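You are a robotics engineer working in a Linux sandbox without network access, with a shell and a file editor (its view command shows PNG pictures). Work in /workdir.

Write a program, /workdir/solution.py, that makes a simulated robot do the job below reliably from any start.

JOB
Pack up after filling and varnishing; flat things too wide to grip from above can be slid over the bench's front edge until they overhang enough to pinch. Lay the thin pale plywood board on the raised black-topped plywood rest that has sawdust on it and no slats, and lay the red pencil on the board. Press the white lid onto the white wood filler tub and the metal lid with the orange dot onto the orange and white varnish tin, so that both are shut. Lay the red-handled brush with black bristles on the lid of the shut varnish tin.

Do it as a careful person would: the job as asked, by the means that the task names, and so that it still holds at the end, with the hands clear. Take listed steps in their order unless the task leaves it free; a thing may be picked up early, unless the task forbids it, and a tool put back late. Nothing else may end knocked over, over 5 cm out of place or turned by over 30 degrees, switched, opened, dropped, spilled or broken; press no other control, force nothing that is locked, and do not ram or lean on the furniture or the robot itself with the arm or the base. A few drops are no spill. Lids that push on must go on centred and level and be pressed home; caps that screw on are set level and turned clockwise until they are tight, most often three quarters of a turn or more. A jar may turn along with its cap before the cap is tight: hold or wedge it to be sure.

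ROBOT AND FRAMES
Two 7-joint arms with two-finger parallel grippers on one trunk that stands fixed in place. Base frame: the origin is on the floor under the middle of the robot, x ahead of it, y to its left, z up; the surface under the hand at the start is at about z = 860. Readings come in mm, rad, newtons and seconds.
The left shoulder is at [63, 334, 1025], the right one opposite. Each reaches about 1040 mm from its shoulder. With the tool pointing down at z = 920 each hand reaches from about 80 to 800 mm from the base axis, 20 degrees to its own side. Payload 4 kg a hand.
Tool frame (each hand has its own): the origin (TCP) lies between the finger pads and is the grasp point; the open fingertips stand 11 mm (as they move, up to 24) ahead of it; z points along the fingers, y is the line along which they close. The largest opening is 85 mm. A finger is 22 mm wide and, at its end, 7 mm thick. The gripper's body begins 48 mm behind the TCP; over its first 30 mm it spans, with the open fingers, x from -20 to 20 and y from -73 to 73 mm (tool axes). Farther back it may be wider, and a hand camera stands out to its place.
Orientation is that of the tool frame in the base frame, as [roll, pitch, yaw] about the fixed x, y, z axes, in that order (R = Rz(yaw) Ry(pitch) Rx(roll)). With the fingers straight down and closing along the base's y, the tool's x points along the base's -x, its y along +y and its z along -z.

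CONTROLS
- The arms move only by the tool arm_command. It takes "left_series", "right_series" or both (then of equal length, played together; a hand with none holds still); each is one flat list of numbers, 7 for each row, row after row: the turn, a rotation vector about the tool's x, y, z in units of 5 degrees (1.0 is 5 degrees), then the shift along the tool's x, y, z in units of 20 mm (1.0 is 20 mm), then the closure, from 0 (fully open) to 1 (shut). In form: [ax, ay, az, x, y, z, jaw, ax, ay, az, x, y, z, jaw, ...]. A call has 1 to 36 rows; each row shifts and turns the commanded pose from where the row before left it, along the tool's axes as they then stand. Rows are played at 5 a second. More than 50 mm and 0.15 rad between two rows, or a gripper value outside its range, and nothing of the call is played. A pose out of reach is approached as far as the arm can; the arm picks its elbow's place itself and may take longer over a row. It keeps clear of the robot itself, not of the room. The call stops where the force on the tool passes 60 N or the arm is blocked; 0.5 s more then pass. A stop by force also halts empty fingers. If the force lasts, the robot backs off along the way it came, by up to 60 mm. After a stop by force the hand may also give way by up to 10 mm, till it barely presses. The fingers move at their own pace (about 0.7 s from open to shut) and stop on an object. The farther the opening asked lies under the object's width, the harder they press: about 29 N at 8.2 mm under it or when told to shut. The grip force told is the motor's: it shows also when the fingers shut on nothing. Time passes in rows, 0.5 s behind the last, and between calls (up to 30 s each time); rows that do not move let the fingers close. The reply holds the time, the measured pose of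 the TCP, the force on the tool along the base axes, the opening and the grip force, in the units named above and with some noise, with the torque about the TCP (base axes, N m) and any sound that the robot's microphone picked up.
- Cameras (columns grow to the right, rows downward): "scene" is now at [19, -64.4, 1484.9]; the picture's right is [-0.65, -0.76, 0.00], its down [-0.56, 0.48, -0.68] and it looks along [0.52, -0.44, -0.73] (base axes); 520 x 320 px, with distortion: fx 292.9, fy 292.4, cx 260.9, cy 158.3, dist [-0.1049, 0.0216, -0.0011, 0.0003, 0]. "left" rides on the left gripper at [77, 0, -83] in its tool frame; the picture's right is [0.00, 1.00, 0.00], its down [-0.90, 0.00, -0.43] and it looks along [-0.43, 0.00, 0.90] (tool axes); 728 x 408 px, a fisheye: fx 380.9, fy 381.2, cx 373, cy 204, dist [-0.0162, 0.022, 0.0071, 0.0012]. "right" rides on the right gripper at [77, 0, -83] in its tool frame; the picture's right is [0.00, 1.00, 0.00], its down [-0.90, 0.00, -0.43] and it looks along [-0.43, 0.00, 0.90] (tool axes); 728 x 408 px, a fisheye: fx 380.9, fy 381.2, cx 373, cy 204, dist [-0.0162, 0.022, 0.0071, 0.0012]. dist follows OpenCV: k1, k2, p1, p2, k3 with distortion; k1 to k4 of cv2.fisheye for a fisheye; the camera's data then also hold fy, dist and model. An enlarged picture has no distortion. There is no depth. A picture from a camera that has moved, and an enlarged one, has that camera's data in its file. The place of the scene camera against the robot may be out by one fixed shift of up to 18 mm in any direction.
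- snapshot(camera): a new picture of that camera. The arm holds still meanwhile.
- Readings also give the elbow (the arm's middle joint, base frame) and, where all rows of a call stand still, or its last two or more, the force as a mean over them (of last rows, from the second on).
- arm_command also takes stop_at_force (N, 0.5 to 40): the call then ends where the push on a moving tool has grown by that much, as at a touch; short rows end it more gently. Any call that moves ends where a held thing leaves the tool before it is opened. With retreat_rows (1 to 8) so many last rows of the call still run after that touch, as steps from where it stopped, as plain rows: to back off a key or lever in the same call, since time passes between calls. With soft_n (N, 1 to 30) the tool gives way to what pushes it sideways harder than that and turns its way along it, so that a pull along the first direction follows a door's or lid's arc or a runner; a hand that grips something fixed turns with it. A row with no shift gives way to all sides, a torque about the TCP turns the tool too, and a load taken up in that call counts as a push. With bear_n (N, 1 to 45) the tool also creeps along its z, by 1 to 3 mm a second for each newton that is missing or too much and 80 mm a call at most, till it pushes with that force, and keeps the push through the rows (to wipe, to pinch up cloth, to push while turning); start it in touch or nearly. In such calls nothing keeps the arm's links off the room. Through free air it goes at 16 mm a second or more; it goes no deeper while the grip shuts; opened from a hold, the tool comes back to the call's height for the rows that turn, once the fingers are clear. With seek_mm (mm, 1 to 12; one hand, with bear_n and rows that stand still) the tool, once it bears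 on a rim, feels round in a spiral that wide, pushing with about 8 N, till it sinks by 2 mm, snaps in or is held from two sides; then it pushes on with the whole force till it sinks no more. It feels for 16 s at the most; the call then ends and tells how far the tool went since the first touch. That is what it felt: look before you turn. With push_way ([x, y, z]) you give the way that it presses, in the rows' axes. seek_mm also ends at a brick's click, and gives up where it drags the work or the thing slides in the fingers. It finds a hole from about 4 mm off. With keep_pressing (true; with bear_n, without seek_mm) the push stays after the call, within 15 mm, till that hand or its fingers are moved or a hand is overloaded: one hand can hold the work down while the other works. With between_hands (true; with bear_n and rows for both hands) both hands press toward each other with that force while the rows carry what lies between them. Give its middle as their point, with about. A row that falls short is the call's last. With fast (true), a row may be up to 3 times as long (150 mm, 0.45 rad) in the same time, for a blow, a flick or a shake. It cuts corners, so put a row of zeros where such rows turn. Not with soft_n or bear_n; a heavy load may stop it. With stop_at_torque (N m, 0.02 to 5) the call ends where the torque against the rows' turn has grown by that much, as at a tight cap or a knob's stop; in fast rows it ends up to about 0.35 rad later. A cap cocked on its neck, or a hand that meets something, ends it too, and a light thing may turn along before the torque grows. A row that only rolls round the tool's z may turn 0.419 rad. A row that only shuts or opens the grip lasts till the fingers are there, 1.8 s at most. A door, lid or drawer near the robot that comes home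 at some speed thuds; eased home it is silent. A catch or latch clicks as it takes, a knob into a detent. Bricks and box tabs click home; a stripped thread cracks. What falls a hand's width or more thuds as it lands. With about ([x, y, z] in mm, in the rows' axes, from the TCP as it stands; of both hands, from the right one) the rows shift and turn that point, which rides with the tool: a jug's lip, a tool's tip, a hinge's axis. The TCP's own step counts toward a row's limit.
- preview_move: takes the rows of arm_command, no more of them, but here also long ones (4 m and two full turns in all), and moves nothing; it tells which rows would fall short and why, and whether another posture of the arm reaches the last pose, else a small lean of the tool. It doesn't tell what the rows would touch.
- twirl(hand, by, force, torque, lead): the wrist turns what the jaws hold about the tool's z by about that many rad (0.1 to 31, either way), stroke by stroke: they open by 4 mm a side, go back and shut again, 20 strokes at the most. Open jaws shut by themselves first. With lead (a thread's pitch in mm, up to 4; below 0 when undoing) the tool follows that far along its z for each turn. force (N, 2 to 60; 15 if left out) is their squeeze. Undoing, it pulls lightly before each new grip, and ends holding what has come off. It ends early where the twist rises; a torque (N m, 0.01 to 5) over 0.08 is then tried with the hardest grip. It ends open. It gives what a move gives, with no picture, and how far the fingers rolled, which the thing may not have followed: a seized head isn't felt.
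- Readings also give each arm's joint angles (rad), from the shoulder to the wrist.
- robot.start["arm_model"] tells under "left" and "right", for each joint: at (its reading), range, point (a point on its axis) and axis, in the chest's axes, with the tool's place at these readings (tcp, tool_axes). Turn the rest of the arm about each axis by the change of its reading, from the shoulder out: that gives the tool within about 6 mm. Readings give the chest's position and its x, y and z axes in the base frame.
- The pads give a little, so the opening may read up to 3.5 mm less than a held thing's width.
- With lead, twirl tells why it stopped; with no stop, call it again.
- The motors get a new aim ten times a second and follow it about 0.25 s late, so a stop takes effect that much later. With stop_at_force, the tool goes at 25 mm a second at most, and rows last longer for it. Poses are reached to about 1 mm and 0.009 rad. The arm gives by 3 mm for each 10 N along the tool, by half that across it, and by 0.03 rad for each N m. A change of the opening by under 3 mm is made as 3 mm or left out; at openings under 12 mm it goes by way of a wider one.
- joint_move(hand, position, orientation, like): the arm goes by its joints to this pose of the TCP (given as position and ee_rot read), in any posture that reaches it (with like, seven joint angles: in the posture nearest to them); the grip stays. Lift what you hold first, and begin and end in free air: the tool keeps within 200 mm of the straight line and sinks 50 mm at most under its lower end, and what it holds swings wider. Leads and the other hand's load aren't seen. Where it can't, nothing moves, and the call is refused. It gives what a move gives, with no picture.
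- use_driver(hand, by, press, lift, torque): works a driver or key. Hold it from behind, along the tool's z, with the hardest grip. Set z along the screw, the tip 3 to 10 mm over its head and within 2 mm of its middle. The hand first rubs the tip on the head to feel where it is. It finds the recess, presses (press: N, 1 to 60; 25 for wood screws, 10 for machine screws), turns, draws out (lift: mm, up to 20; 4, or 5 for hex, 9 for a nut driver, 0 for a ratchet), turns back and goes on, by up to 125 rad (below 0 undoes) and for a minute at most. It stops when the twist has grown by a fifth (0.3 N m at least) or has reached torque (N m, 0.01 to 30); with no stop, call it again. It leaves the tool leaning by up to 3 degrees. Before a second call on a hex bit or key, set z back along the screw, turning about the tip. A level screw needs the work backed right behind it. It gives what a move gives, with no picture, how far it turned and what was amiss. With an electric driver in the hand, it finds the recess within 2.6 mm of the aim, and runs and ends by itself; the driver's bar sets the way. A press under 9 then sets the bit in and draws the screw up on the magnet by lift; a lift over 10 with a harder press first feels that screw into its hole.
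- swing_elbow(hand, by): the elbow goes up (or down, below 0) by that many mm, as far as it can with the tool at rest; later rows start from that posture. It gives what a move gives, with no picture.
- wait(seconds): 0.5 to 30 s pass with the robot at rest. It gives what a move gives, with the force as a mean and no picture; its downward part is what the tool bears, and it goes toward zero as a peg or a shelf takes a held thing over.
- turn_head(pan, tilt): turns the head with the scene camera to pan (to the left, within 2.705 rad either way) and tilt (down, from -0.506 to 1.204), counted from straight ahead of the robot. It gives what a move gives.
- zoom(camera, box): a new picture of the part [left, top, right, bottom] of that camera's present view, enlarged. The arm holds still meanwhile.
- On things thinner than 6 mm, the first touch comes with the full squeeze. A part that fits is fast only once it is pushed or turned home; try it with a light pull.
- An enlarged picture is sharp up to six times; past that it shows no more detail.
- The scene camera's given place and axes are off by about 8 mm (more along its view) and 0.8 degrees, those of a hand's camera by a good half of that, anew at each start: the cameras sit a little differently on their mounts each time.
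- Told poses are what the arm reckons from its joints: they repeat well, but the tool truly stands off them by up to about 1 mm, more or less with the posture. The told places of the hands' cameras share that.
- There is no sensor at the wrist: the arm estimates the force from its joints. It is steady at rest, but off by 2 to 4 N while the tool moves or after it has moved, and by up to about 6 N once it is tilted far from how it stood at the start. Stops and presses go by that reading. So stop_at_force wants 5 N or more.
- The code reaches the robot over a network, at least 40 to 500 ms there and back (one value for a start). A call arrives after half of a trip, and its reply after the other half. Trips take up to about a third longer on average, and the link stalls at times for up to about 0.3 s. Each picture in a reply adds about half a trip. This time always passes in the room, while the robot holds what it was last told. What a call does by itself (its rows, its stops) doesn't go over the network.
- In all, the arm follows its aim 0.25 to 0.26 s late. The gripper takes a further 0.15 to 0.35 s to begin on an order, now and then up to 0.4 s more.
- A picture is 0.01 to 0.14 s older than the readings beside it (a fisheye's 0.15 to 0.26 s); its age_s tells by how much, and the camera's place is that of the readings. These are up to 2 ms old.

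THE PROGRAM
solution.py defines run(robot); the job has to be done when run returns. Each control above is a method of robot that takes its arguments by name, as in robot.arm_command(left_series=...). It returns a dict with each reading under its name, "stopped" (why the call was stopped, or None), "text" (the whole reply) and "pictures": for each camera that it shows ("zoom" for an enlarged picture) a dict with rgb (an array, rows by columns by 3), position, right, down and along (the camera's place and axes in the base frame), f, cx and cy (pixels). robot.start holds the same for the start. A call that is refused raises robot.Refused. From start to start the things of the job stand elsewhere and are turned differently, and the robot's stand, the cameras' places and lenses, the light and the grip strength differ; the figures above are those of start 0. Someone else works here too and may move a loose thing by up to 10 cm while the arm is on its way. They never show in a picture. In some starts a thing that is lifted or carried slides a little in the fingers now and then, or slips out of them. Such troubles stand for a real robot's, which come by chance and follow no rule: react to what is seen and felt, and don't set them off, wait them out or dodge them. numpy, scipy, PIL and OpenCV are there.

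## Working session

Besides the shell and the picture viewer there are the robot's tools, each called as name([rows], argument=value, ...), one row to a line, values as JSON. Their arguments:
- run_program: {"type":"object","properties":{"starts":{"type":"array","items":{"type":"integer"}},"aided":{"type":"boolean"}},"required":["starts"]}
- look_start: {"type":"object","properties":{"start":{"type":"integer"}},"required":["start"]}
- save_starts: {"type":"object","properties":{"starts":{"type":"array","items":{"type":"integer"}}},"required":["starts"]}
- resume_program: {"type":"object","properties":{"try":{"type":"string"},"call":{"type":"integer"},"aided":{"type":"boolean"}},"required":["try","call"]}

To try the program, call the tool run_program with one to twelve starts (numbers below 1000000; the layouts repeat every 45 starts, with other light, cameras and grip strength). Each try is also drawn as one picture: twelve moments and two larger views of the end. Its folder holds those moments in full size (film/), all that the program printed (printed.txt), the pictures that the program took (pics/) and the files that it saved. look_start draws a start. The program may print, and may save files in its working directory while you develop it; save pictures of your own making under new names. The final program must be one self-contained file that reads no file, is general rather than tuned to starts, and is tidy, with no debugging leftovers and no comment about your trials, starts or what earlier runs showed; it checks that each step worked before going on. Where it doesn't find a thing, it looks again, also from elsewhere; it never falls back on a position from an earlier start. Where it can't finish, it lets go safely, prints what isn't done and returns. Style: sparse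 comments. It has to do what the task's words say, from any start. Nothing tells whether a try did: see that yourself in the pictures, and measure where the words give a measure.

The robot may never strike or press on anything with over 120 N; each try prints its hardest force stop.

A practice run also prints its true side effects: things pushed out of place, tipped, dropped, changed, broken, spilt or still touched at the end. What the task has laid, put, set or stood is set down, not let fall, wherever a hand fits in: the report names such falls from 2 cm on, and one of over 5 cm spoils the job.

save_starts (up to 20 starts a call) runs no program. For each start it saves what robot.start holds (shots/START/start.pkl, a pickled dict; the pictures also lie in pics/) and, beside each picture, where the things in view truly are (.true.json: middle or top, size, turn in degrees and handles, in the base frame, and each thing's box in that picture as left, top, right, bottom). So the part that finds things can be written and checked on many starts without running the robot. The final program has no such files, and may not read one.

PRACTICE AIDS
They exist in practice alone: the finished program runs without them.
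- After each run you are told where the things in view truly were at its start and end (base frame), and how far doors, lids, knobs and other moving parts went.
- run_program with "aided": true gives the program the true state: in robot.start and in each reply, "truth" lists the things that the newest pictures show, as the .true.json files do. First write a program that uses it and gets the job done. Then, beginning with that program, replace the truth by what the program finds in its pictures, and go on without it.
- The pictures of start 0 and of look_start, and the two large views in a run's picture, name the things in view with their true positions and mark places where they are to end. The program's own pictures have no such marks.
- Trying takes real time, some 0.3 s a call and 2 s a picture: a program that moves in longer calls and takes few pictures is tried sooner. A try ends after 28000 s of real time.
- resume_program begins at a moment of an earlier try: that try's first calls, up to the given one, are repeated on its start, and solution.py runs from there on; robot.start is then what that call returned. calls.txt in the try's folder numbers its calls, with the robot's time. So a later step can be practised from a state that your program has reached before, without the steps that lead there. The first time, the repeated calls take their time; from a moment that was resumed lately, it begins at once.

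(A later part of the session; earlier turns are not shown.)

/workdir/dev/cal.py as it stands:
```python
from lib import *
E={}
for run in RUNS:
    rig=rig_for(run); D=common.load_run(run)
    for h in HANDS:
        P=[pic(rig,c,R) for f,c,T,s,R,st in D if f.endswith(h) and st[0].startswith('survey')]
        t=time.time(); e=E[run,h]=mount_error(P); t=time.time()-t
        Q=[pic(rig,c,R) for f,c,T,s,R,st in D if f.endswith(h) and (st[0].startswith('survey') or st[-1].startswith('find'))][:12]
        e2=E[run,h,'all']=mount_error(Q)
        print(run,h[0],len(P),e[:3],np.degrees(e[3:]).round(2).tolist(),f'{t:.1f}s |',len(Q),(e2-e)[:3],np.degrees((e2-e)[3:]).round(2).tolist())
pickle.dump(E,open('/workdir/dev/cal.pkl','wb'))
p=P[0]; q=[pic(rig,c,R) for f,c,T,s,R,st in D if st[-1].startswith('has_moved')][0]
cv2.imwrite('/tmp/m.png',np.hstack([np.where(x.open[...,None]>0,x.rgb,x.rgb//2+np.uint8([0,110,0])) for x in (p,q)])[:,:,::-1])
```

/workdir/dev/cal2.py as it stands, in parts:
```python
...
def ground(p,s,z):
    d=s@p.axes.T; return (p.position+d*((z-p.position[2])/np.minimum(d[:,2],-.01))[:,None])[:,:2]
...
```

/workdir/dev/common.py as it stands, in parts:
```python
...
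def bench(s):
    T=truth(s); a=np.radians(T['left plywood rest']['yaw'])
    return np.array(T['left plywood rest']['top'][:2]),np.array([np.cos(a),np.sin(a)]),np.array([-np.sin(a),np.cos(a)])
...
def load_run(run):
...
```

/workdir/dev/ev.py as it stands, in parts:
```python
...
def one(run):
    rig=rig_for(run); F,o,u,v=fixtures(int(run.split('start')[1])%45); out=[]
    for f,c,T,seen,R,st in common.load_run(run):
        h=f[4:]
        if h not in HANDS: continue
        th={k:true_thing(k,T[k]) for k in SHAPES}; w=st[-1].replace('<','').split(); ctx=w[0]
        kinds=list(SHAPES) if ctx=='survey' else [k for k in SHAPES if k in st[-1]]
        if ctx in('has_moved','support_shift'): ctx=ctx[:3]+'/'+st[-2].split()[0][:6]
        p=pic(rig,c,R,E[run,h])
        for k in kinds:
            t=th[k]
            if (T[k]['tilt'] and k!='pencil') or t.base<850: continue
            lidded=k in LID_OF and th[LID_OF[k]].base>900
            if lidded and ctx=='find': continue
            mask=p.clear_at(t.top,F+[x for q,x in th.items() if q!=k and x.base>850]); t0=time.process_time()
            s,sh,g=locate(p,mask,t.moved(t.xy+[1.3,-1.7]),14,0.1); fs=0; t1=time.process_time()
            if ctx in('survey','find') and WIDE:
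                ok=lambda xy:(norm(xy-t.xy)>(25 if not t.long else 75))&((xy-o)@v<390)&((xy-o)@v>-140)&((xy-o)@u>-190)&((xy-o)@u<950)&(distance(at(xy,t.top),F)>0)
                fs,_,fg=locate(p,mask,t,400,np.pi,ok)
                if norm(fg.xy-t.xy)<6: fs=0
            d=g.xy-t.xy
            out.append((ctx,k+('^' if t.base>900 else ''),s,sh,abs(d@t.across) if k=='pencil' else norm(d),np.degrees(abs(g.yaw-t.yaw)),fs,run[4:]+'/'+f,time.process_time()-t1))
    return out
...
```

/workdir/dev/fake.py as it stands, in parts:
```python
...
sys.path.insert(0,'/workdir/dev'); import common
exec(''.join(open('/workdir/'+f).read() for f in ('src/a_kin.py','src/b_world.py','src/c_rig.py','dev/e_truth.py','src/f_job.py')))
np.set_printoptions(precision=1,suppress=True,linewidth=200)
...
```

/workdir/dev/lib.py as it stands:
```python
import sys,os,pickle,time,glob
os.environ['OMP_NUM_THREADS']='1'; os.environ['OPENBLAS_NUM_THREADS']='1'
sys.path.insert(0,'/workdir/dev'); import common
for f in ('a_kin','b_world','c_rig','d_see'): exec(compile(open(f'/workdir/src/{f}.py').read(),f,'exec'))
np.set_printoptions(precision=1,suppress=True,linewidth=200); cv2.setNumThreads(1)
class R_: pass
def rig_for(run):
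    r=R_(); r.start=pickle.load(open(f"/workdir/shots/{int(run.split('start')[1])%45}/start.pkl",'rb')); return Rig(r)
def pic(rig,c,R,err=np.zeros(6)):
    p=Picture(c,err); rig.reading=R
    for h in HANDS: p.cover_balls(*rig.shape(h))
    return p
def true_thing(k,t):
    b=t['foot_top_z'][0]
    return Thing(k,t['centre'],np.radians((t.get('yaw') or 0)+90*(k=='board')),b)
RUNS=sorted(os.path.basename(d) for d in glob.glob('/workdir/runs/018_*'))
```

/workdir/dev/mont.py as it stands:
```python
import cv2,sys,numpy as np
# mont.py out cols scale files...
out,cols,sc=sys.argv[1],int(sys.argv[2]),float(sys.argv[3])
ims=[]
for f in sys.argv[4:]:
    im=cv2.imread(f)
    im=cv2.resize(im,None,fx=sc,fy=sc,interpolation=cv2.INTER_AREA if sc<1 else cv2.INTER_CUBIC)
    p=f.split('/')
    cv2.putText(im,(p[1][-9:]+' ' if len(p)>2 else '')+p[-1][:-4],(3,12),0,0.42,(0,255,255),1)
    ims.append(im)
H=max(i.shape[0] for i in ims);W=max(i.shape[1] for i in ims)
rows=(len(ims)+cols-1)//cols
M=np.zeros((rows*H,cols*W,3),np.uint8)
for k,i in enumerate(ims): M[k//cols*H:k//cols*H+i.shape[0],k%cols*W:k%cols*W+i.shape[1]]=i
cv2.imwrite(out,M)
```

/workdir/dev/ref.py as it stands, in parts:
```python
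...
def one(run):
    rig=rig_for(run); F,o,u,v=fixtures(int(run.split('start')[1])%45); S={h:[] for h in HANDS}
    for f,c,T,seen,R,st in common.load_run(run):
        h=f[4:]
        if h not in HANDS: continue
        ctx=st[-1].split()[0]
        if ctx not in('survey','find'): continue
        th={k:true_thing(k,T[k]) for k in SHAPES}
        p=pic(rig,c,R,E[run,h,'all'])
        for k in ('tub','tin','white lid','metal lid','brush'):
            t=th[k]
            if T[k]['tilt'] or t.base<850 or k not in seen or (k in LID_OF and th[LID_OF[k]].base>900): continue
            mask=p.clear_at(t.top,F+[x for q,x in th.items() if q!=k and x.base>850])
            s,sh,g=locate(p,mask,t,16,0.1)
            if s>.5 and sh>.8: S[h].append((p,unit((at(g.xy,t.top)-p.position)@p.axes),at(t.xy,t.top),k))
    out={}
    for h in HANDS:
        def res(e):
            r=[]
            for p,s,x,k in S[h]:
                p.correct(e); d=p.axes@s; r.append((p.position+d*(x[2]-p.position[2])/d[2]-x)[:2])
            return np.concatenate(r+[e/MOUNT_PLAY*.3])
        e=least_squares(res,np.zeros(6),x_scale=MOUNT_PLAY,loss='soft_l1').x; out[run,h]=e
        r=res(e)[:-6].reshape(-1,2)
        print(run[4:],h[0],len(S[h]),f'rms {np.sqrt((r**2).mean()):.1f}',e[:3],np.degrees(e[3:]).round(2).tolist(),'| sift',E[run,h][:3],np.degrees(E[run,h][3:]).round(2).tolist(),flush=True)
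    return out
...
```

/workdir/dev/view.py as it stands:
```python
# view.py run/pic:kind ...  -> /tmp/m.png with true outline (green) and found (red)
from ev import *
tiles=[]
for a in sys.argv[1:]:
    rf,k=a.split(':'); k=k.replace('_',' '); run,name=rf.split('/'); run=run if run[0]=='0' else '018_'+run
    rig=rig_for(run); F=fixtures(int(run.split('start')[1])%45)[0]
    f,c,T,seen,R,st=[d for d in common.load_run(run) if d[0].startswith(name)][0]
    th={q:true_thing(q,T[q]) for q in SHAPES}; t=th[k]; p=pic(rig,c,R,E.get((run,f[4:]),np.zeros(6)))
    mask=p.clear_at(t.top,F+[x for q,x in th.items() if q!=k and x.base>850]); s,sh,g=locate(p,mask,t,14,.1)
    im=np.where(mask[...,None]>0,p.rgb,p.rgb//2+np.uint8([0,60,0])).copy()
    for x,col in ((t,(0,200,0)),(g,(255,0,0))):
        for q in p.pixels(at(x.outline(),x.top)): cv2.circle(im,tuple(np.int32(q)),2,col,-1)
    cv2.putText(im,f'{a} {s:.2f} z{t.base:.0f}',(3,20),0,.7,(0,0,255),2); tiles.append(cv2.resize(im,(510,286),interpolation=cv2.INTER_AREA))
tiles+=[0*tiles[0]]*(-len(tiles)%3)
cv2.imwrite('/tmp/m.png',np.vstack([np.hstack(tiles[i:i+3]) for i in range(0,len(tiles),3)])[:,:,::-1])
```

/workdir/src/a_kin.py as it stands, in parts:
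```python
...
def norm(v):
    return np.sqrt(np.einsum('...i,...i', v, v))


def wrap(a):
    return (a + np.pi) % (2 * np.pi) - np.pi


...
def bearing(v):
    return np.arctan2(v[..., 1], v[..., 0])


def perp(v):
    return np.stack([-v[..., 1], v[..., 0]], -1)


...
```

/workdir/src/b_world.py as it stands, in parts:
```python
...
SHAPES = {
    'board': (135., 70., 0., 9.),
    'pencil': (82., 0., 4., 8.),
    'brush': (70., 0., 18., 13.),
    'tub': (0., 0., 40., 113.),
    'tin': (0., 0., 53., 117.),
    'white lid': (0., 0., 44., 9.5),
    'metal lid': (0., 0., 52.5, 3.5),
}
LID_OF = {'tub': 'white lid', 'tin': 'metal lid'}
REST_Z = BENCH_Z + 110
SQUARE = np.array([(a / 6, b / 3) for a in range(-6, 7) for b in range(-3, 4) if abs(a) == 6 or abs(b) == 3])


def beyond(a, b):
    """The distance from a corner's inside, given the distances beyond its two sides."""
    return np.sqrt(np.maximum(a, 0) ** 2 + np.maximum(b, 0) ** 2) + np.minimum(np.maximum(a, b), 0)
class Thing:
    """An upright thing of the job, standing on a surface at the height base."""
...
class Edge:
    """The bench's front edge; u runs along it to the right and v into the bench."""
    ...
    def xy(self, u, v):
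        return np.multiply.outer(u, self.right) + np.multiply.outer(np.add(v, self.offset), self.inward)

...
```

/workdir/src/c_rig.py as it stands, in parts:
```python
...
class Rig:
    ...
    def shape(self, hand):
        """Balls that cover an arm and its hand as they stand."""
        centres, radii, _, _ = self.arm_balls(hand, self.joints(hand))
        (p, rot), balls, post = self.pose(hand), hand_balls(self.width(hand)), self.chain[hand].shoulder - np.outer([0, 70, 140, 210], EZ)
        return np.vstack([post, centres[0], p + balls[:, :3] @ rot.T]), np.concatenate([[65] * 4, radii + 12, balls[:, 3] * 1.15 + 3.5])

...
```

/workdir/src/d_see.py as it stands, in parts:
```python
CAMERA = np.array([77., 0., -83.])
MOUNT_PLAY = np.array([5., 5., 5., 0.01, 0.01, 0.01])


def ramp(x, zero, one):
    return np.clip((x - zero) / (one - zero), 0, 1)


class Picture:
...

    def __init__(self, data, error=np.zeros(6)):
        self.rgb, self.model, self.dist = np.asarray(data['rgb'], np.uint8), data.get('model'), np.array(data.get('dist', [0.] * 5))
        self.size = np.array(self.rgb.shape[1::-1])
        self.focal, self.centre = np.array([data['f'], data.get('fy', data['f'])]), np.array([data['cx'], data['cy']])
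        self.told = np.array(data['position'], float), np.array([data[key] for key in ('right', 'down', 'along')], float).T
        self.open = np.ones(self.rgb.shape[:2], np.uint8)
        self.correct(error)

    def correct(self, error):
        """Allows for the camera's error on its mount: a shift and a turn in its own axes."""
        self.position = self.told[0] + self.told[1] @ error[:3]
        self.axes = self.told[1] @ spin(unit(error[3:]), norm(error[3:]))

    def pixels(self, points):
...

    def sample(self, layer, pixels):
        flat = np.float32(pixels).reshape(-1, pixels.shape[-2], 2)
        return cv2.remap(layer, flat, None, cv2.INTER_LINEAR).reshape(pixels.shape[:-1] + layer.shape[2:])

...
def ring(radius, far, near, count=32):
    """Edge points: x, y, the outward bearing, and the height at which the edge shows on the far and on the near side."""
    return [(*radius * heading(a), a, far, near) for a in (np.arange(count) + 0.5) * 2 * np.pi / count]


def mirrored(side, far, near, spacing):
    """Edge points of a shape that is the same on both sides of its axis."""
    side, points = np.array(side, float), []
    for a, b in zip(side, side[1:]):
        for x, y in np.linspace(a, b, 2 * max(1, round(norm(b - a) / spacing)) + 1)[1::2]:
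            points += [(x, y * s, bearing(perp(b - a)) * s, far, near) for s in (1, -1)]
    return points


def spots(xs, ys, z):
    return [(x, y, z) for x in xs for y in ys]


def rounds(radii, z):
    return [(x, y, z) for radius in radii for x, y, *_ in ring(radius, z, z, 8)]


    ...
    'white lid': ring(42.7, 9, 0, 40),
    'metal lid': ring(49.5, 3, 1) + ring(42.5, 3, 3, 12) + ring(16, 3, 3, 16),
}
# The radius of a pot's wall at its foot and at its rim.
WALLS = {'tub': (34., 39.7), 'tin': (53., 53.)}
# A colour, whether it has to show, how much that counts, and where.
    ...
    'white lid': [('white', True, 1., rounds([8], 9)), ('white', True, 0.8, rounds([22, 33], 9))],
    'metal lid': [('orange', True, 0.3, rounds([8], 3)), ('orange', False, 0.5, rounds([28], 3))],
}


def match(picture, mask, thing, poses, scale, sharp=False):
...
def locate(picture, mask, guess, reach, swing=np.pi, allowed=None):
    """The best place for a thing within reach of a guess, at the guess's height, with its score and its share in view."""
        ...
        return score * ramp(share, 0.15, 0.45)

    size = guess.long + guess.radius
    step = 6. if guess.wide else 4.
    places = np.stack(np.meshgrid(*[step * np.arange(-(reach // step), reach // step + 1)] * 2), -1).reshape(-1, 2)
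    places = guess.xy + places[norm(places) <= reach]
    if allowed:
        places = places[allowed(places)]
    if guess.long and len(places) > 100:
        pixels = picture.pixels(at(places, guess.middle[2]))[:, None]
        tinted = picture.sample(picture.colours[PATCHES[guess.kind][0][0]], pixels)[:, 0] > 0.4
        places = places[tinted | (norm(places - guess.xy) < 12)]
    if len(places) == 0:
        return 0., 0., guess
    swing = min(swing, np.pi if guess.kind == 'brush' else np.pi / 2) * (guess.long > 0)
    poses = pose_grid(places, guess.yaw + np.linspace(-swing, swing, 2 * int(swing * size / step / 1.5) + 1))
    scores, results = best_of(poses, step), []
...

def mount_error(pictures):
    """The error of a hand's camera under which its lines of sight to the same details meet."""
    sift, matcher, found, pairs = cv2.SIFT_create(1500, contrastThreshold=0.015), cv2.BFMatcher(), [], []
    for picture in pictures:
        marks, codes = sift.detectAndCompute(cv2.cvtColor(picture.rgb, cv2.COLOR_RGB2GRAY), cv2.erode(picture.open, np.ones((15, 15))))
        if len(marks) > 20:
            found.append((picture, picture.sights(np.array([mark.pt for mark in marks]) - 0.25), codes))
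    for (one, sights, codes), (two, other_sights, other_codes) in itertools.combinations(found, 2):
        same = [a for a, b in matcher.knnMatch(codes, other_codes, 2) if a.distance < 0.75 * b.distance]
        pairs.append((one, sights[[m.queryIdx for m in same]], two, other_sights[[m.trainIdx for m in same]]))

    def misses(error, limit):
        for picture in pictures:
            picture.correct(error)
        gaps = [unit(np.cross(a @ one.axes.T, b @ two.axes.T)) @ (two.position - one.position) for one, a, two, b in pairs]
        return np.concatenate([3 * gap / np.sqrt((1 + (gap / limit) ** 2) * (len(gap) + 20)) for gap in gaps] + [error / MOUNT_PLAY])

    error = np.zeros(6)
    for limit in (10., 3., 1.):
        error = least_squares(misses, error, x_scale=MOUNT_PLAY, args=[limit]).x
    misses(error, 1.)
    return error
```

run_program(starts=[12,19,37], aided=true)

```text
start 12: the program ran to its end; ended at 2 s after 6 calls; force stops 0; side effects: none; picture: runs/019_start12/film.png
truly, at the start (base frame, mm): plywood shim middle [554.0, 12.0, 864.0], turned -90.0 degrees; left plywood rest top [460.0, 280.0, 970.0], turned -90.0 degrees; wood filler tub middle [727.0, -210.0, 917.0], turned 101.0 degrees; wood varnish tin middle [676.0, -384.0, 918.0], turned 138.0 degrees; glue brush middle [540.0, -350.0, 867.0], turned -90.0 degrees; lid middle [410.0, -320.0, 862.0], turned -90.0 degrees; pencil middle [567.0, -216.0, 864.0], turned 173.0 degrees; spare clamp pad middle [575.0, 137.0, 974.0], turned -65.0 degrees; filler tub lid middle [410.0, -150.0, 865.0], turned -90.0 degrees; sanded pine slat middle [413.0, -702.0, 1000.0], turned -90.0 degrees; rough cut pine slat middle [443.0, -708.0, 1020.0], turned -90.0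 degrees; rough cut pine slat middle [484.0, -704.0, 1020.0], turned -90.0 degrees; sanded pine slat middle [384.0, -702.0, 980.0], turned -90.0 degrees; sanded pine slat middle [425.0, -706.0, 980.0], turned -90.0 degrees; sanded pine slat middle [455.0, -711.0, 1000.0], turned -90.0 degrees; sanded pine slat middle [467.0, -702.0, 980.0], turned -90.0 degrees
truly, at the end (base frame, mm): plywood shim middle [554.0, 12.0, 864.0], turned -90.0 degrees; left plywood rest top [460.0, 280.0, 970.0], turned -90.0 degrees; wood filler tub middle [727.0, -210.0, 917.0], turned 101.0 degrees; wood varnish tin middle [676.0, -384.0, 918.0], turned 138.0 degrees; glue brush middle [540.0, -350.0, 867.0], turned -90.0 degrees; lid middle [410.0, -320.0, 862.0], turned -90.0 degrees; pencil middle [567.0, -216.0, 864.0], turned 173.0 degrees; spare clamp pad middle [575.0, 137.0, 974.0], turned -65.0 degrees; filler tub lid middle [410.0, -150.0, 865.0], turned -90.0 degrees; sanded pine slat middle [413.0, -702.0, 1000.0], turned -90.0 degrees; rough cut pine slat middle [443.0, -708.0, 1020.0], turned -90.0 degrees; rough cut pine slat middle [484.0, -704.0, 1020.0], turned -90.0 degrees; sanded pine slat middle [384.0, -702.0, 980.0], turned -90.0 degrees; sanded pine slat middle [425.0, -706.0, 980.0], turned -90.0 degrees; sanded pine slat middle [455.0, -711.0, 1000.0], turned -90.0 degrees; sanded pine slat middle [467.0, -702.0, 980.0], turned -90.0 degrees
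scene (321, 520, 3) {'f': 961.8, 'cx': 90.6, 'cy': -23.5}
left (728, 728, 3) {'f': 1972.7, 'cx': 985.3, 'cy': 900.6}
right (728, 728, 3) {'f': 1318.4, 'cx': -704.0, 'cy': 779.7}

start 19: the program ran to its end; ended at 3 s after 6 calls; force stops 0; side effects: none; picture: runs/019_start19/film.png
truly, at the start (base frame, mm): plywood shim middle [654.0, 62.0, 864.0], turned -90.0 degrees; left plywood rest top [560.0, 330.0, 970.0], turned -90.0 degrees; wood filler tub middle [732.0, -80.0, 917.0], turned 6.0 degrees; wood varnish tin middle [722.0, -360.0, 918.0], turned 78.0 degrees; glue brush middle [864.0, -230.0, 867.0], turned -85.0 degrees; lid middle [510.0, -270.0, 862.0], turned -90.0 degrees; pencil middle [588.0, -159.0, 864.0], turned 95.0 degrees; toolbox handle middle [767.0, 658.0, 1072.0], turned to -0.0 degrees (shut 0.0, open 90.0); toolbox latch middle [763.0, 593.0, 1009.0], turned to 0.0 degrees (shut 0.0, open 100.0); alcohol bottle cap middle [760.0, 475.0, 1014.0], turned -55.0 degrees; toolbox lid middle [770.0, 700.0, 1049.0], turned to -0.0 degrees (shut 0.0, open 105.0); filler tub lid middle [510.0, -100.0, 865.0], turned -90.0 degrees; rubbing alcohol bottle middle [760.0, 475.0, 939.0], turned -55.0 degrees; black toolbox middle [770.0, 700.0, 927.0], turned -4.0 degrees; blue spray bottle trigger middle [875.0, 520.0, 1056.0], turned to -0.0 degrees (shut 0.0, open 22.0); hand brush middle [530.0, 980.0, 899.0], turned -84.0 degrees
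truly, at the end (base frame, mm): plywood shim middle [654.0, 62.0, 864.0], turned -90.0 degrees; left plywood rest top [560.0, 330.0, 970.0], turned -90.0 degrees; wood filler tub middle [732.0, -80.0, 917.0], turned 6.0 degrees; wood varnish tin middle [722.0, -360.0, 918.0], turned 78.0 degrees; glue brush middle [864.0, -230.0, 867.0], turned -85.0 degrees; lid middle [510.0, -270.0, 862.0], turned -90.0 degrees; pencil middle [588.0, -159.0, 864.0], turned 95.0 degrees; toolbox handle middle [767.0, 658.0, 1072.0], turned to -0.0 degrees (shut 0.0, open 90.0); toolbox latch middle [763.0, 593.0, 1009.0], turned to 0.0 degrees (shut 0.0, open 100.0); alcohol bottle cap middle [760.0, 475.0, 1014.0], turned -55.0 degrees; toolbox lid middle [770.0, 700.0, 1049.0], turned to -0.0 degrees (shut 0.0, open 105.0); filler tub lid middle [510.0, -100.0, 865.0], turned -90.0 degrees; rubbing alcohol bottle middle [760.0, 475.0, 939.0], turned -55.0 degrees; black toolbox middle [770.0, 700.0, 927.0], turned -4.0 degrees; blue spray bottle trigger middle [875.0, 520.0, 1056.0], turned to -0.0 degrees (shut 0.0, open 22.0); hand brush middle [530.0, 980.0, 899.0], turned -84.0 degrees
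truly, parts that move: toolbox handle turns from 0 (shut) to 90 (open) degrees: -0 at the start, -0 to -0 on the way, -0 at the end; toolbox latch turns from 0 (shut) to 100 (open) degrees: 0 at the start, 0 to 0 on the way, 0 at the end; toolbox lid turns from 0 (shut) to 105 (open) degrees: -0 at the start, -0 to -0 on the way, -0 at the end; blue spray bottle trigger turns from 0 (shut) to 22 (open) degrees: -0 at the start, -0 to -0 on the way, -0 at the end
scene (321, 520, 3) {'f': 1153.1, 'cx': 14.7, 'cy': 47.1}
left (728, 728, 3) {'f': 1769.3, 'cx': -488.6, 'cy': 792.7}
right (728, 728, 3) {'f': 1767.3, 'cx': -592.3, 'cy': 380.5}

start 37: the program ran to its end; ended at 1 s after 6 calls; force stops 0; side effects: none; picture: runs/019_start37/film.png
truly, at the start (base frame, mm): plywood shim middle [604.0, 62.0, 864.0], turned -90.0 degrees; left plywood rest top [510.0, 330.0, 970.0], turned -90.0 degrees; wood filler tub middle [774.0, -109.0, 917.0], turned 161.0 degrees; wood varnish tin middle [790.0, -248.0, 918.0], turned -156.0 degrees; glue brush middle [540.0, -349.0, 867.0], turned -3.0 degrees; lid middle [460.0, -270.0, 862.0], turned -90.0 degrees; pencil middle [384.0, -53.0, 864.0], turned 90.0 degrees; spare clamp pad middle [625.0, 187.0, 974.0], turned -65.0 degrees; filler tub lid middle [460.0, -100.0, 865.0], turned -90.0 degrees
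truly, at the end (base frame, mm): plywood shim middle [604.0, 62.0, 864.0], turned -90.0 degrees; left plywood rest top [510.0, 330.0, 970.0], turned -90.0 degrees; wood filler tub middle [774.0, -109.0, 917.0], turned 161.0 degrees; wood varnish tin middle [790.0, -248.0, 918.0], turned -156.0 degrees; glue brush middle [540.0, -349.0, 867.0], turned -3.0 degrees; lid middle [460.0, -270.0, 862.0], turned -90.0 degrees; pencil middle [384.0, -53.0, 864.0], turned 90.0 degrees; spare clamp pad middle [625.0, 187.0, 974.0], turned -65.0 degrees; filler tub lid middle [460.0, -100.0, 865.0], turned -90.0 degrees
scene (321, 520, 3) {'f': 1068.3, 'cx': -22.4, 'cy': 169.8}
left (728, 728, 3) {'f': 1851.7, 'cx': 1236.6, 'cy': 486.7}
right (728, 728, 3) {'f': 2193.1, 'cx': -57.9, 'cy': 448.7}
```

```bash
cd /workdir && python dev/mont.py /tmp/m.png 1 1 runs/019_*/zt.png
```

```text
(no output)
```

View /tmp/m.png

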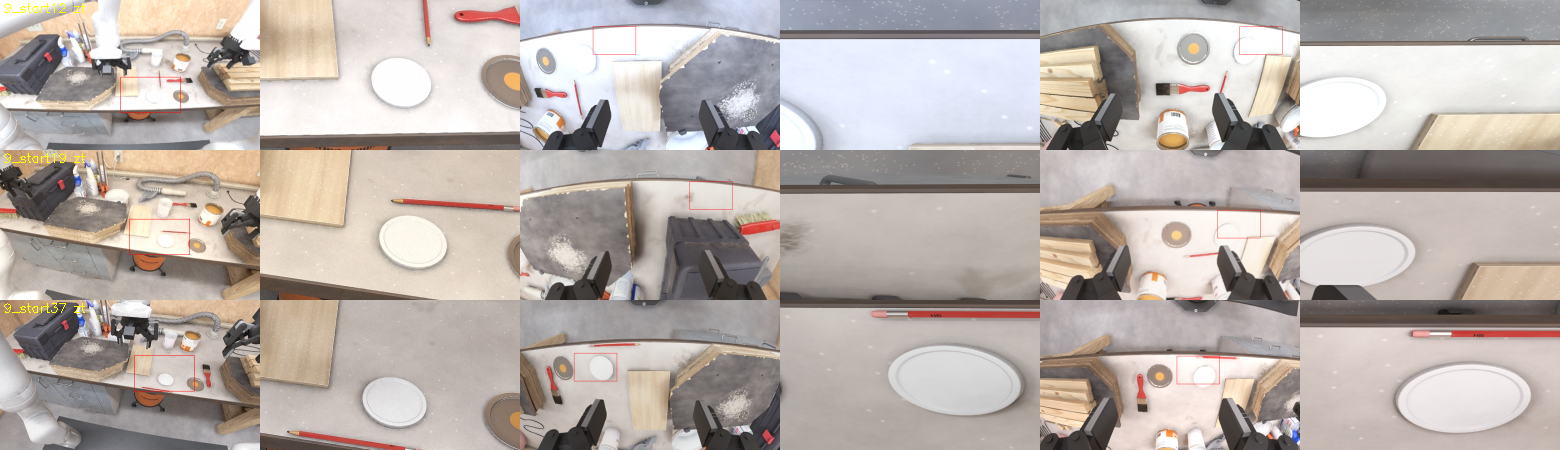

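```bash
cd /workdir && python - <<'EOF'
import re
s=open('src/d_see.py').read()
s=s.replace("MOUNT_PLAY = np.array([5., 5., 5., 0.01, 0.01, 0.01])","MOUNT_PLAY = np.array([3., 3., 6., 0.006, 0.006, 0.006])")
s=s.replace('''    def sample(self, layer, pixels):''','''    def ground(self, sights, z):
        """Where lines of sight come down to a height."""
        rays = sights @ self.axes.T
        return self.position[:2] + rays[..., :2] * ((z - self.position[2]) / np.minimum(rays[..., 2], -0.01))[..., None]

    def sample(self, layer, pixels):''')
i=s.index('def mount_error')
s=s[:i]+'''def mount_error(pictures, misses):
    """The error of a camera on its mount that makes the misses, a list of arrays of offsets, smallest."""
    def weighted(error, limit):
        for picture in pictures:
            picture.correct(error)
        return np.concatenate([(5 * d.T / np.sqrt((1 + (norm(d) / limit) ** 2) * (len(d) + 20))).ravel() for d in misses()]
                              + [error / MOUNT_PLAY])

    error = np.zeros(6)
    for limit in (15., 5., 2.):
        error = least_squares(weighted, error, x_scale=MOUNT_PLAY, args=[limit]).x
    weighted(error, 1.)
    return error


def self_calibrate(pictures):
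    """The error of a hand's camera under which its lines of sight to the same details meet on the bench or the rests."""
    sift, matcher, found, pairs = cv2.SIFT_create(1500, contrastThreshold=0.015), cv2.BFMatcher(), [], []
    for picture in pictures:
        marks, codes = sift.detectAndCompute(cv2.cvtColor(picture.rgb, cv2.COLOR_RGB2GRAY), cv2.erode(picture.open, np.ones((15, 15))))
        if len(marks) > 20:
            found.append((picture, picture.sights(np.array([mark.pt for mark in marks]) - 0.25), codes))
    for (one, sights, codes), (two, other_sights, other_codes) in itertools.combinations(found, 2):
        same = [a for a, b in matcher.knnMatch(codes, other_codes, 2) if a.distance < 0.8 * b.distance]
        pairs.append((one, sights[[m.queryIdx for m in same]], two, other_sights[[m.trainIdx for m in same]]))
    return mount_error(pictures, lambda: [one.ground(a, z) - two.ground(b, z) for one, a, two, b in pairs for z in (BENCH_Z, REST_Z)])
'''
open('src/d_see.py','w').write(s)
EOF
cd dev && sed -i 's/mount_error(/self_calibrate(/g' cal.py && python cal.py >/dev/null; cat > o1.py <<'EOF'
from lib import *
E=pickle.load(open('cal.pkl','rb'))
U,V=np.meshgrid(np.arange(-300,1260,1.),np.arange(200,-180,-1.))
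acc=[]; prof=[]
for run in RUNS:
    rig=rig_for(run); o,u,v=common.bench(int(run.split('start')[1]))
    for f,c,T,s,R,st in common.load_run(run):
        if f[4:] in HANDS and st[0].startswith('survey'):
            p=pic(rig,c,R,E[run,f[4:]]); px=p.pixels(at(o+U[...,None]*u+V[...,None]*v,970.))
            im=p.sample(p.rgb,px).astype(np.float16); im[p.sample(p.open,px)==0]=np.nan; acc.append(im)
            uu,vv=np.meshgrid(np.arange(230,700,10.),np.arange(-150,-120,1.)); px=p.pixels(at(o+uu[...,None]*u+vv[...,None]*v,860.))
            ok=p.sample(p.open,px).min(0)>0
            if ok.sum()>10:
                g=p.sample(p.rgb,px).mean(2)[:,ok].mean(1); prof.append(g/g[-1])
prof=np.array(prof); print(np.arange(-150,-120)); print((100*np.median(prof,0)).astype(int)); print(np.percentile(np.diff(prof,axis=1).argmax(1)-149.5,[5,25,50,75,95]))
with warnings.catch_warnings():
    warnings.simplefilter('ignore'); M=np.nan_to_num(np.nanmean(np.array(acc,np.float32),0)).astype(np.uint8)
for x in range(-300,1260,50): cv2.line(M,(x+300,0),(x+300,380),(0,160,255),1) if x%100==0 else 0; cv2.putText(M,str(x),(x+302,10),0,.35,(255,0,0),1) if x%100==0 else 0
for y in range(-100,200,100): cv2.line(M,(0,200-y),(1560,200-y),(0,160,255),1)
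cv2.imwrite('/tmp/m.png',M[:,:,::-1])
EOF
python o1.py
```

```text
[-150 -149 -148 -147 -146 -145 -144 -143 -142 -141 -140 -139 -138 -137 -136 -135 -134 -133 -132 -131 -130 -129 -128 -127 -126 -125 -124 -123 -122 -121]
[ 57  57  57  58  58  58  58  58  58  59  59  59  59  57  57  57  57  61  73  88  97 100 100 100 100 100 100 100 100 100]
[-133.5 -132.5 -131.5 -130.5 -130.5]
```

View /tmp/m.png

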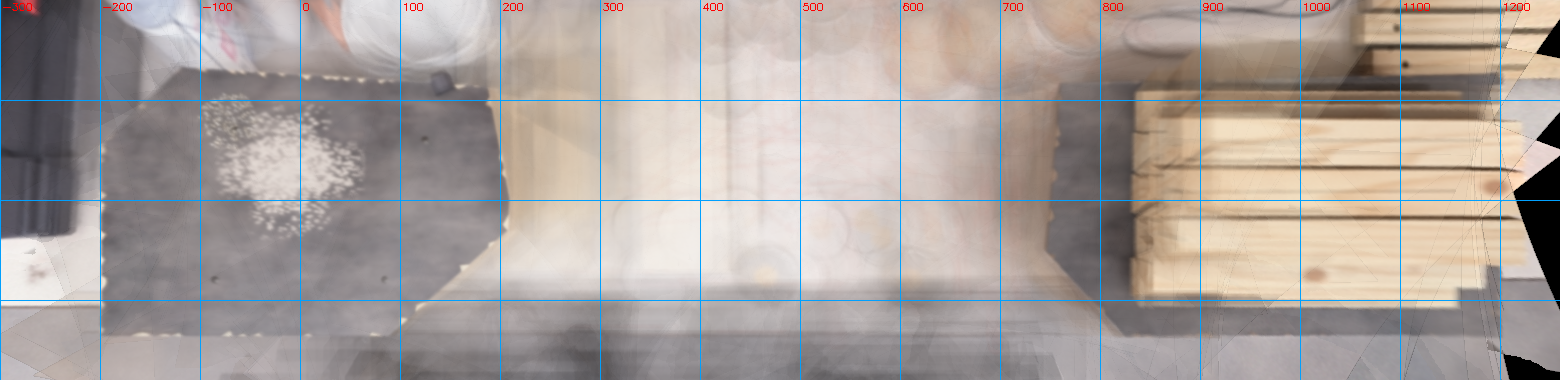

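```bash
cd /workdir && python - <<'EOF'
s=open('src/b_world.py').read()
s=s.replace("""    'metal lid': (0., 0., 52.5, 3.5),
}
""","""    'metal lid': (0., 0., 52.5, 3.5),
    'sawdust rest': (200., 135., 0., 110.),
    'slat rest': (228., 135., 0., 110.),
}
# The corners of the rests' tops, clockwise, with x along the bench.
RESTS = {'sawdust rest': ((-197, -135), (-197, 60), (-125, 130), (188, 113), (209, 0), (209, -30), (88, -135), (-197, -135)),
         'slat rest': ((228, -135), (-144, -135), (-227, -50), (-214, 115), (228, 127))}
KINDS = [kind for kind in SHAPES if kind not in RESTS]
""")
open('src/b_world.py','w').write(s)
s=open('src/d_see.py').read()
s=s.replace('''        self.rgb, self.model, self.dist = np.asarray(data['rgb'], np.uint8), data.get('model'), np.array(data.get('dist', [0.] * 5))
        self.size = np.array(self.rgb.shape[1::-1])
        self.focal, self.centre = np.array([data['f'], data.get('fy', data['f'])]), np.array([data['cx'], data['cy']])
''','''        self.rgb = cv2.resize(np.asarray(data['rgb'], np.uint8), None, fx=scale, fy=scale, interpolation=cv2.INTER_AREA)
        self.size, self.model, self.dist = np.array(self.rgb.shape[1::-1]), data.get('model'), np.array(data.get('dist', [0.] * 5))
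        self.focal = np.array([data['f'], data.get('fy', data['f'])]) * scale
        self.centre = (np.array([data['cx'], data['cy']]) + 0.5) * scale - 0.5
''').replace("def __init__(self, data, error=np.zeros(6)):","def __init__(self, data, error, scale=1.):")
i,j=s.index('def mirrored'),s.index('def spots')
s=s[:i]+'''def traced(corners, far, near, spacing):
    """Edge points along a line that runs clockwise round a thing."""
    corners = np.array(corners, float)
    return [(x, y, bearing(perp(b - a)), far, near) for a, b in zip(corners, corners[1:])
            for x, y in np.linspace(a, b, 2 * max(1, round(norm(b - a) / spacing)) + 1)[1::2]]


def mirrored(*side):
    return [(x, y * s, outward * s, far, near) for x, y, outward, far, near in traced(*side) for s in (1, -1)]


'''+s[j:]
s=s.replace("""ring(16, 3, 3, 16),
}""","""ring(16, 3, 3, 16),
    'sawdust rest': traced(RESTS['sawdust rest'], 110, 110, 20),
    'slat rest': traced(((-60, -135), *RESTS['slat rest'][1:4], (-150, 117)), 110, 110, 12),
}""")
s=s.replace("""('orange', False, 0.5, rounds([28], 3))],
}""","""('orange', False, 0.5, rounds([28], 3))],
    'sawdust rest': [('dark', True, 0.9, spots((-170, -130, 90, 150), (-50, 0, 50), 110)), ('dark', False, 0.5, spots((-25, 5), (20, 50), 110))],
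    'slat rest': [('dark', True, 0.9, spots((-205, -185), (-40, 20, 80), 110)), ('wood', True, 0.6, spots((-110, -80), (-50, -10, 30), 170))],
}""")
s=s.replace("    if guess.long and len(places) > 100:","    if guess.long and swing > 1:")
i=s.index('def mount_error')
s=s[:i]+'''def front_edge(pictures, guess, swing, reach):
    """The line near the guess where the light bench top meets its dark edging, and over what length it shows."""
    u, v = np.meshgrid(np.arange(-700, 701, 10.), np.arange(-reach - 700 * swing, reach + 700 * swing))
    drop, seen = 0., 0.
    for picture in pictures:
        pixels = picture.pixels(at(guess.xy(u, v), BENCH_Z))
        light = picture.sample(np.float32(picture.rgb).mean(2), pixels)
        inside, clear = ndimage.maximum_filter1d(light, 15, 0), picture.sample(cv2.erode(picture.open, None, borderValue=0, iterations=4), pixels)
        drop += ndimage.gaussian_filter1d(light, 1.5, 0, order=1) / (inside + 1) * ramp(inside, 70, 130) * clear
        seen += clear
    drop, slopes = np.sqrt(ramp(drop / np.maximum(seen, 1), 0.005, 0.15)), np.arange(-swing, swing, max(swing / 200, 0.001))
    rows = np.arange(2 * reach)[:, None] + 700 * swing
    lengths = np.array([10 * ndimage.map_coordinates(drop, np.broadcast_arrays(rows + slope * u[0], range(u.shape[1])), order=1).sum(1)
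                        for slope in slopes])
    best, row = np.unravel_index(lengths.argmax(), lengths.shape)
    turn = np.arctan(slopes[best])
    return lengths.max(), Edge(guess.yaw + turn, (guess.offset + row - reach) * np.cos(turn) - EDGING)


'''+s[i:]
s=s.replace("\n\n\ndef ramp","\nEDGING = 3.5\n\n\ndef ramp",1)
open('src/d_see.py','w').write(s)
EOF
cd dev; sed -i 's/ in SHAPES/ in KINDS/g; s/list(SHAPES)/KINDS/' ev.py view.py ref.py; cat > t4.py <<'EOF'
from lib import *
from multiprocessing import Pool
def one(n):
    rig=rig_for(f'start{n}'); st=rig.robot.start; p=pic(rig,st['pictures']['scene'],st); o,u,v=common.bench(n); t=time.process_time()
    L,e=front_edge([p],Edge(st['head pan, tilt'][0],420.),0.6,220); t1=time.process_time()
    s=f'{n} L{L:.0f} {np.degrees(e.yaw-bearing(v)):.1f} {e.offset-(o@v-135):.0f}'
    for k,c in (('sawdust rest',o),('slat rest',o+972*u)):
        sc,sh,g=locate(p,p.open,Thing(k,e.xy(0,135),e.yaw-np.pi/2),900,0.06,lambda xy:np.abs(e.v(xy)-150)<50)
        s+=f' | {sc:.2f} {sh:.1f} {norm(g.xy-c):.0f}'
    return s+f' t{t1-t:.0f},{time.process_time()-t1:.0f}'
A=Pool(2).map(one,range(45))
for i in range(0,45,3): print('   ##  '.join(A[i:i+3]))
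E=pickle.load(open('cal.pkl','rb'))
for run in RUNS:
    rig=rig_for(run); o,u,v=common.bench(int(run.split('start')[1]))
    P=[pic(rig,c,R,E[run,f[4:]]) for f,c,T,s,R,st in common.load_run(run) if f[4:] in HANDS and st[0].startswith('survey')]
    L,e=front_edge(P,Edge(bearing(v)+.02,o@v-120),0.05,40); s=f'{run} L{L:.0f} {np.degrees(e.yaw-bearing(v)):.2f} {e.v(o+480*u-135*v):.1f}'
    for k,c in (('sawdust rest',o),('slat rest',o+972*u)):
        sc,sh,g=max((locate(p,p.open,Thing(k,c+[15,-20],e.yaw-np.pi/2),45,0.03) for p in P),key=lambda r:r[0]*r[1])
        s+=f' | {sc:.2f} {sh:.1f} {g.xy-c} {np.degrees(wrap(g.yaw-bearing(u))):.1f}'
    print(s)
EOF
python t4.py
```

```text
0 L767 -0.4 16 | 0.51 0.9 26 | 0.30 0.4 1106 t1,1   ##  1 L921 -0.6 -14 | 0.49 0.9 10 | 0.44 0.8 38 t1,1   ##  2 L880 0.9 -5 | 0.40 0.8 13 | 0.57 0.8 18 t1,1
3 L931 0.3 15 | 0.44 1.0 18 | 0.48 0.7 24 t1,1   ##  4 L835 -0.2 -1 | 0.49 0.9 18 | 0.53 0.9 24 t1,1   ##  5 L861 0.2 -12 | 0.53 0.6 19 | 0.43 0.5 61 t1,1
6 L862 -0.3 -3 | 0.48 1.0 7 | 0.50 0.9 21 t1,1   ##  7 L854 -0.3 -5 | 0.53 1.0 18 | 0.47 0.6 14 t1,1   ##  8 L957 -1.0 -18 | 0.51 0.9 19 | 0.45 0.7 35 t1,1
9 L983 1.2 -1 | 0.55 1.0 40 | 0.60 0.6 44 t1,1   ##  10 L886 0.1 -5 | 0.50 1.0 0 | 0.55 0.7 10 t1,1   ##  11 L749 -0.7 3 | 0.52 0.5 18 | 0.51 0.8 9 t1,1
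12 L921 0.3 2 | 0.35 0.8 18 | 0.47 0.9 13 t1,1   ##  13 L873 -0.3 3 | 0.50 1.0 21 | 0.35 0.5 27 t1,1   ##  14 L877 -0.6 -2 | 0.54 1.0 7 | 0.55 0.9 13 t1,1
15 L838 0.9 -4 | 0.47 1.0 8 | 0.50 0.8 13 t1,1   ##  16 L986 -0.0 25 | 0.42 0.4 957 | 0.52 0.9 11 t1,1   ##  17 L918 0.7 -11 | 0.51 0.5 936 | 0.55 1.0 14 t1,1
18 L889 0.5 0 | 0.42 1.0 6 | 0.55 0.6 15 t1,1   ##  19 L881 -0.2 -23 | 0.37 1.0 21 | 0.39 0.5 49 t1,1   ##  20 L819 0.0 -1 | 0.56 1.0 10 | 0.44 0.8 19 t1,1
21 L898 -0.0 2 | 0.51 1.0 1 | 0.55 0.8 18 t1,1   ##  22 L821 0.5 9 | 0.56 0.9 8 | 0.53 1.0 5 t1,1   ##  23 L918 -0.5 9 | 0.51 1.0 20 | 0.55 0.5 15 t1,1
24 L802 0.5 -8 | 0.60 1.0 28 | 0.50 0.6 5 t1,1   ##  25 L869 0.1 -6 | 0.57 1.0 10 | 0.49 1.0 15 t1,1   ##  26 L947 -0.2 -19 | 0.51 0.9 12 | 0.49 0.8 50 t1,1
27 L887 0.4 -3 | 0.41 0.8 10 | 0.43 0.9 1 t1,1   ##  28 L1021 0.0 -9 | 0.53 1.0 16 | 0.54 1.0 6 t1,1   ##  29 L827 -0.0 14 | 0.42 0.4 947 | 0.56 0.9 19 t1,1
30 L897 0.9 18 | 0.55 1.0 25 | 0.58 1.0 44 t1,1   ##  31 L732 0.1 10 | 0.62 0.7 18 | 0.52 0.8 23 t1,1   ##  32 L907 -0.1 14 | 0.54 1.0 19 | 0.57 0.9 22 t1,1
33 L980 0.7 8 | 0.48 1.0 11 | 0.50 1.0 28 t1,1   ##  34 L955 0.7 -3 | 0.43 1.0 9 | 0.50 1.0 11 t1,1   ##  35 L852 0.2 9 | 0.57 0.9 9 | 0.54 0.9 18 t1,1
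36 L882 -0.1 11 | 0.52 1.0 13 | 0.49 0.7 100 t1,1   ##  37 L960 0.1 20 | 0.48 0.9 28 | 0.52 0.6 27 t1,1   ##  38 L906 -0.4 -3 | 0.53 1.0 13 | 0.52 0.6 36 t1,1
39 L901 -0.2 -15 | 0.54 1.0 19 | 0.41 0.9 26 t1,1   ##  40 L986 0.3 -8 | 0.51 1.0 8 | 0.54 0.8 30 t1,1   ##  41 L882 -0.7 -15 | 0.47 0.9 9 | 0.51 0.9 32 t1,1
42 L937 0.5 -12 | 0.50 1.0 14 | 0.44 1.0 8 t1,1   ##  43 L926 0.8 14 | 0.44 1.0 14 | 0.48 0.6 34 t1,1   ##  44 L812 1.1 -7 | 0.52 1.0 24 | 0.32 0.4 37 t1,1
018_start0 L574 -0.06 -0.3 | 0.55 0.9 [2.2 2.1] 0.2 | 0.61 0.9 [7.5 8.9] -0.8
018_start11 L551 -0.06 0.7 | 0.47 0.8 [ 0.4 -0.1] 0.6 | 0.78 0.9 [-1.9 -0.5] -0.6
018_start16 L571 0.06 -0.5 | 0.38 0.8 [-0.8  1. ] -0.2 | 0.72 0.9 [-3.8  1. ] -2.0
018_start17 L575 0.00 -0.4 | 0.24 0.7 [ 4.5 -0.9] -0.6 | 0.60 0.9 [-0.4 12.6] -0.6
018_start19 L606 0.06 -0.6 | 0.31 0.9 [-0.8  0.2] 0.4 | 0.75 0.9 [-0.8  1. ] -0.8
018_start22 L511 0.00 -0.4 | 0.17 0.9 [-0.4  2.9] 0.4 | 0.64 0.8 [-3.  -0.9] -0.4
018_start37 L552 -0.06 0.7 | 0.43 0.8 [0.  1.4] 0.1 | 0.65 0.9 [-4.5  0.2] -1.2
018_start5 L573 0.17 0.1 | 0.55 0.5 [ 0.  -0.9] 0.2 | 0.74 0.8 [-0.4  0.2] -0.4
018_start8 L610 0.00 -0.4 | 0.35 0.8 [0.  0.2] -0.2 | 0.80 0.8 [-0.4  1. ] -0.7
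```

```bash
cd /workdir && for s in 8 17 0; do echo "== $s"; awk '/> press_lid/{f=1} f{print} /< press_lid|! press_lid/{f=0}' runs/018_start$s/out.txt | grep -v "begin \. \|PIC\|has_moved\|> begin" | sed 's/the force on the tool changed b/TOUCH/; s/  */ /g' | cut -c1-125 | grep -v "w [12][90]\.[0-9] *$"; done
```

```text
== 8
>> press_lid <white lid 725.0 -240.0 -90 z973> <tub 725.0 -240.0 -147 z860>
<<< begin (left cost 0.23 z[ 0.9 -0.3 -0.3] q[ 0.5 1.2 -1.2 1.1 2.3 1.2 -1.6]) cpu0.1
 208 392s a l [ 704.6 -234.9 995.8] F [0. 3.3 1.5] w 20.0 stop=5.0 TOUCH 
 209 400s a l [ 704.5 -234.9 994.6] F [ 0.9 2.9 12.9] w 20.0 stop=30.0 
 TRUE white lid 725 -240 973 -88 1
 210 402s a l [ 706.2 -234.1 1050.2] F [0.6 3.3 1.3] w 20.0 HEARD snap 
 TRUE white lid 725 -240 972 -88 0
<< press_lid True cpu0.1
>> press_lid <metal lid 741.0 -553.0 -120 z977> <tin 741.0 -553.0 -97 z860>
<<< begin (right cost 0.22 z[ 0.4 -0.9 -0.3] q[-0.1 0.8 -0.4 1.3 -1.5 -1.4 1.1]) cpu0.1
 281 555s a r [ 733.4 -535. 998.5] F [-0.2 -4.6 3.2] w 20.0 stop=5.0 TOUCH 
 282 562s a r [ 733.7 -533.5 997.8] F [-0.9 -3.9 17.9] w 20.0 stop=30.0 HEARD snap 
 TRUE metal lid 741 -554 979 -109 0
 TRUE metal lid 741 -553 979 -109 0
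<< press_lid True cpu0.1
== 17
>> press_lid <white lid 677.0 -48.0 -90 z973> <tub 677.0 -48.0 -130 z860>
<<< begin (left cost 0.24 z[ 0.9 -0.1 -0.3] q[ 0.3 0.8 -0.8 1.7 2.1 1.2 -2.1]) cpu0.1
 239 407s a l [656.9 -45.5 996.2] F [-0.9 0. 5.1] w 19.9 stop=5.0 TOUCH 
 240 415s a l [656.4 -45.4 994.1] F [-4.5 1.9 18. ] w 19.9 stop=30.0 HEARD snap 
 TRUE tub 677 -48 917 -129 0
 TRUE white lid 677 -48 972 -89 0
<< press_lid True cpu0.1
>> press_lid <metal lid 846.0 -451.0 -105 z977> <tin 846.0 -451.0 -1 z860>
<<< begin (right cost 0.21 z[ 0.5 -0.8 -0.3] q[ 0.5 1. 0.6 1. 0.8 0.9 -1.7]) cpu0.0
 306 548s a r [ 834.7 -434.5 998.5] F [ 0.4 -0.1 3.7] w 19.9 stop=5.0 TOUCH 
 307 555s a r [ 834.9 -434.2 997.8] F [-1.7 -0.2 18. ] w 19.9 stop=30.0 
 308 557s a r [ 836.2 -433. 1053.8] F [ 0.3 -1.1 1.4] w 19.9 HEARD snap 
<< press_lid True cpu0.1
== 0
>> press_lid <white lid 437.0 -629.0 -134 z973> <tub 437.0 -629.0 42 z860>
<<< begin (left cost 0.30 z[ 0.3 -0.9 -0.3] q[ 1.3 1.3 0.5 0.3 -0.7 0.4 0.2]) cpu0.1
 211 375s a l [ 429.6 -610.8 995.6] F [-5.1 2.9 2.7] w 19.9 stop=5.0 TOUCH 
 212 383s a l [ 429.7 -610.9 994.8] F [-5.3 3. 10.8] w 19.9 stop=30.0 
 TRUE tub 437 -630 917 41 0
 213 385s a l [ 431.2 -609.8 1050.1] F [-4.7 2.1 0.3] w 19.9 HEARD snap 
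 TRUE white lid 437 -629 973 -128 0
<< press_lid True cpu0.1
>> press_lid <metal lid 214.0 -857.0 -165 z977> <tin 214.0 -857.0 24 z860>
<<< begin (right cost 0.05 z[ 0. 0. -1.] q[-1.5 0.6 -0.4 1. 0.2 1.6 -1.2]) cpu0.1
 348 669s a r [ 213.9 -856.9 1004.6] F [ 0.4 -0.6 3.6] w 19.9 stop=5.0 TOUCH 
 349 676s a r [ 214.1 -857. 1004.1] F [-0.3 1.1 23.4] w 20.4 stop=30.0 
<< press_lid False cpu0.1
```

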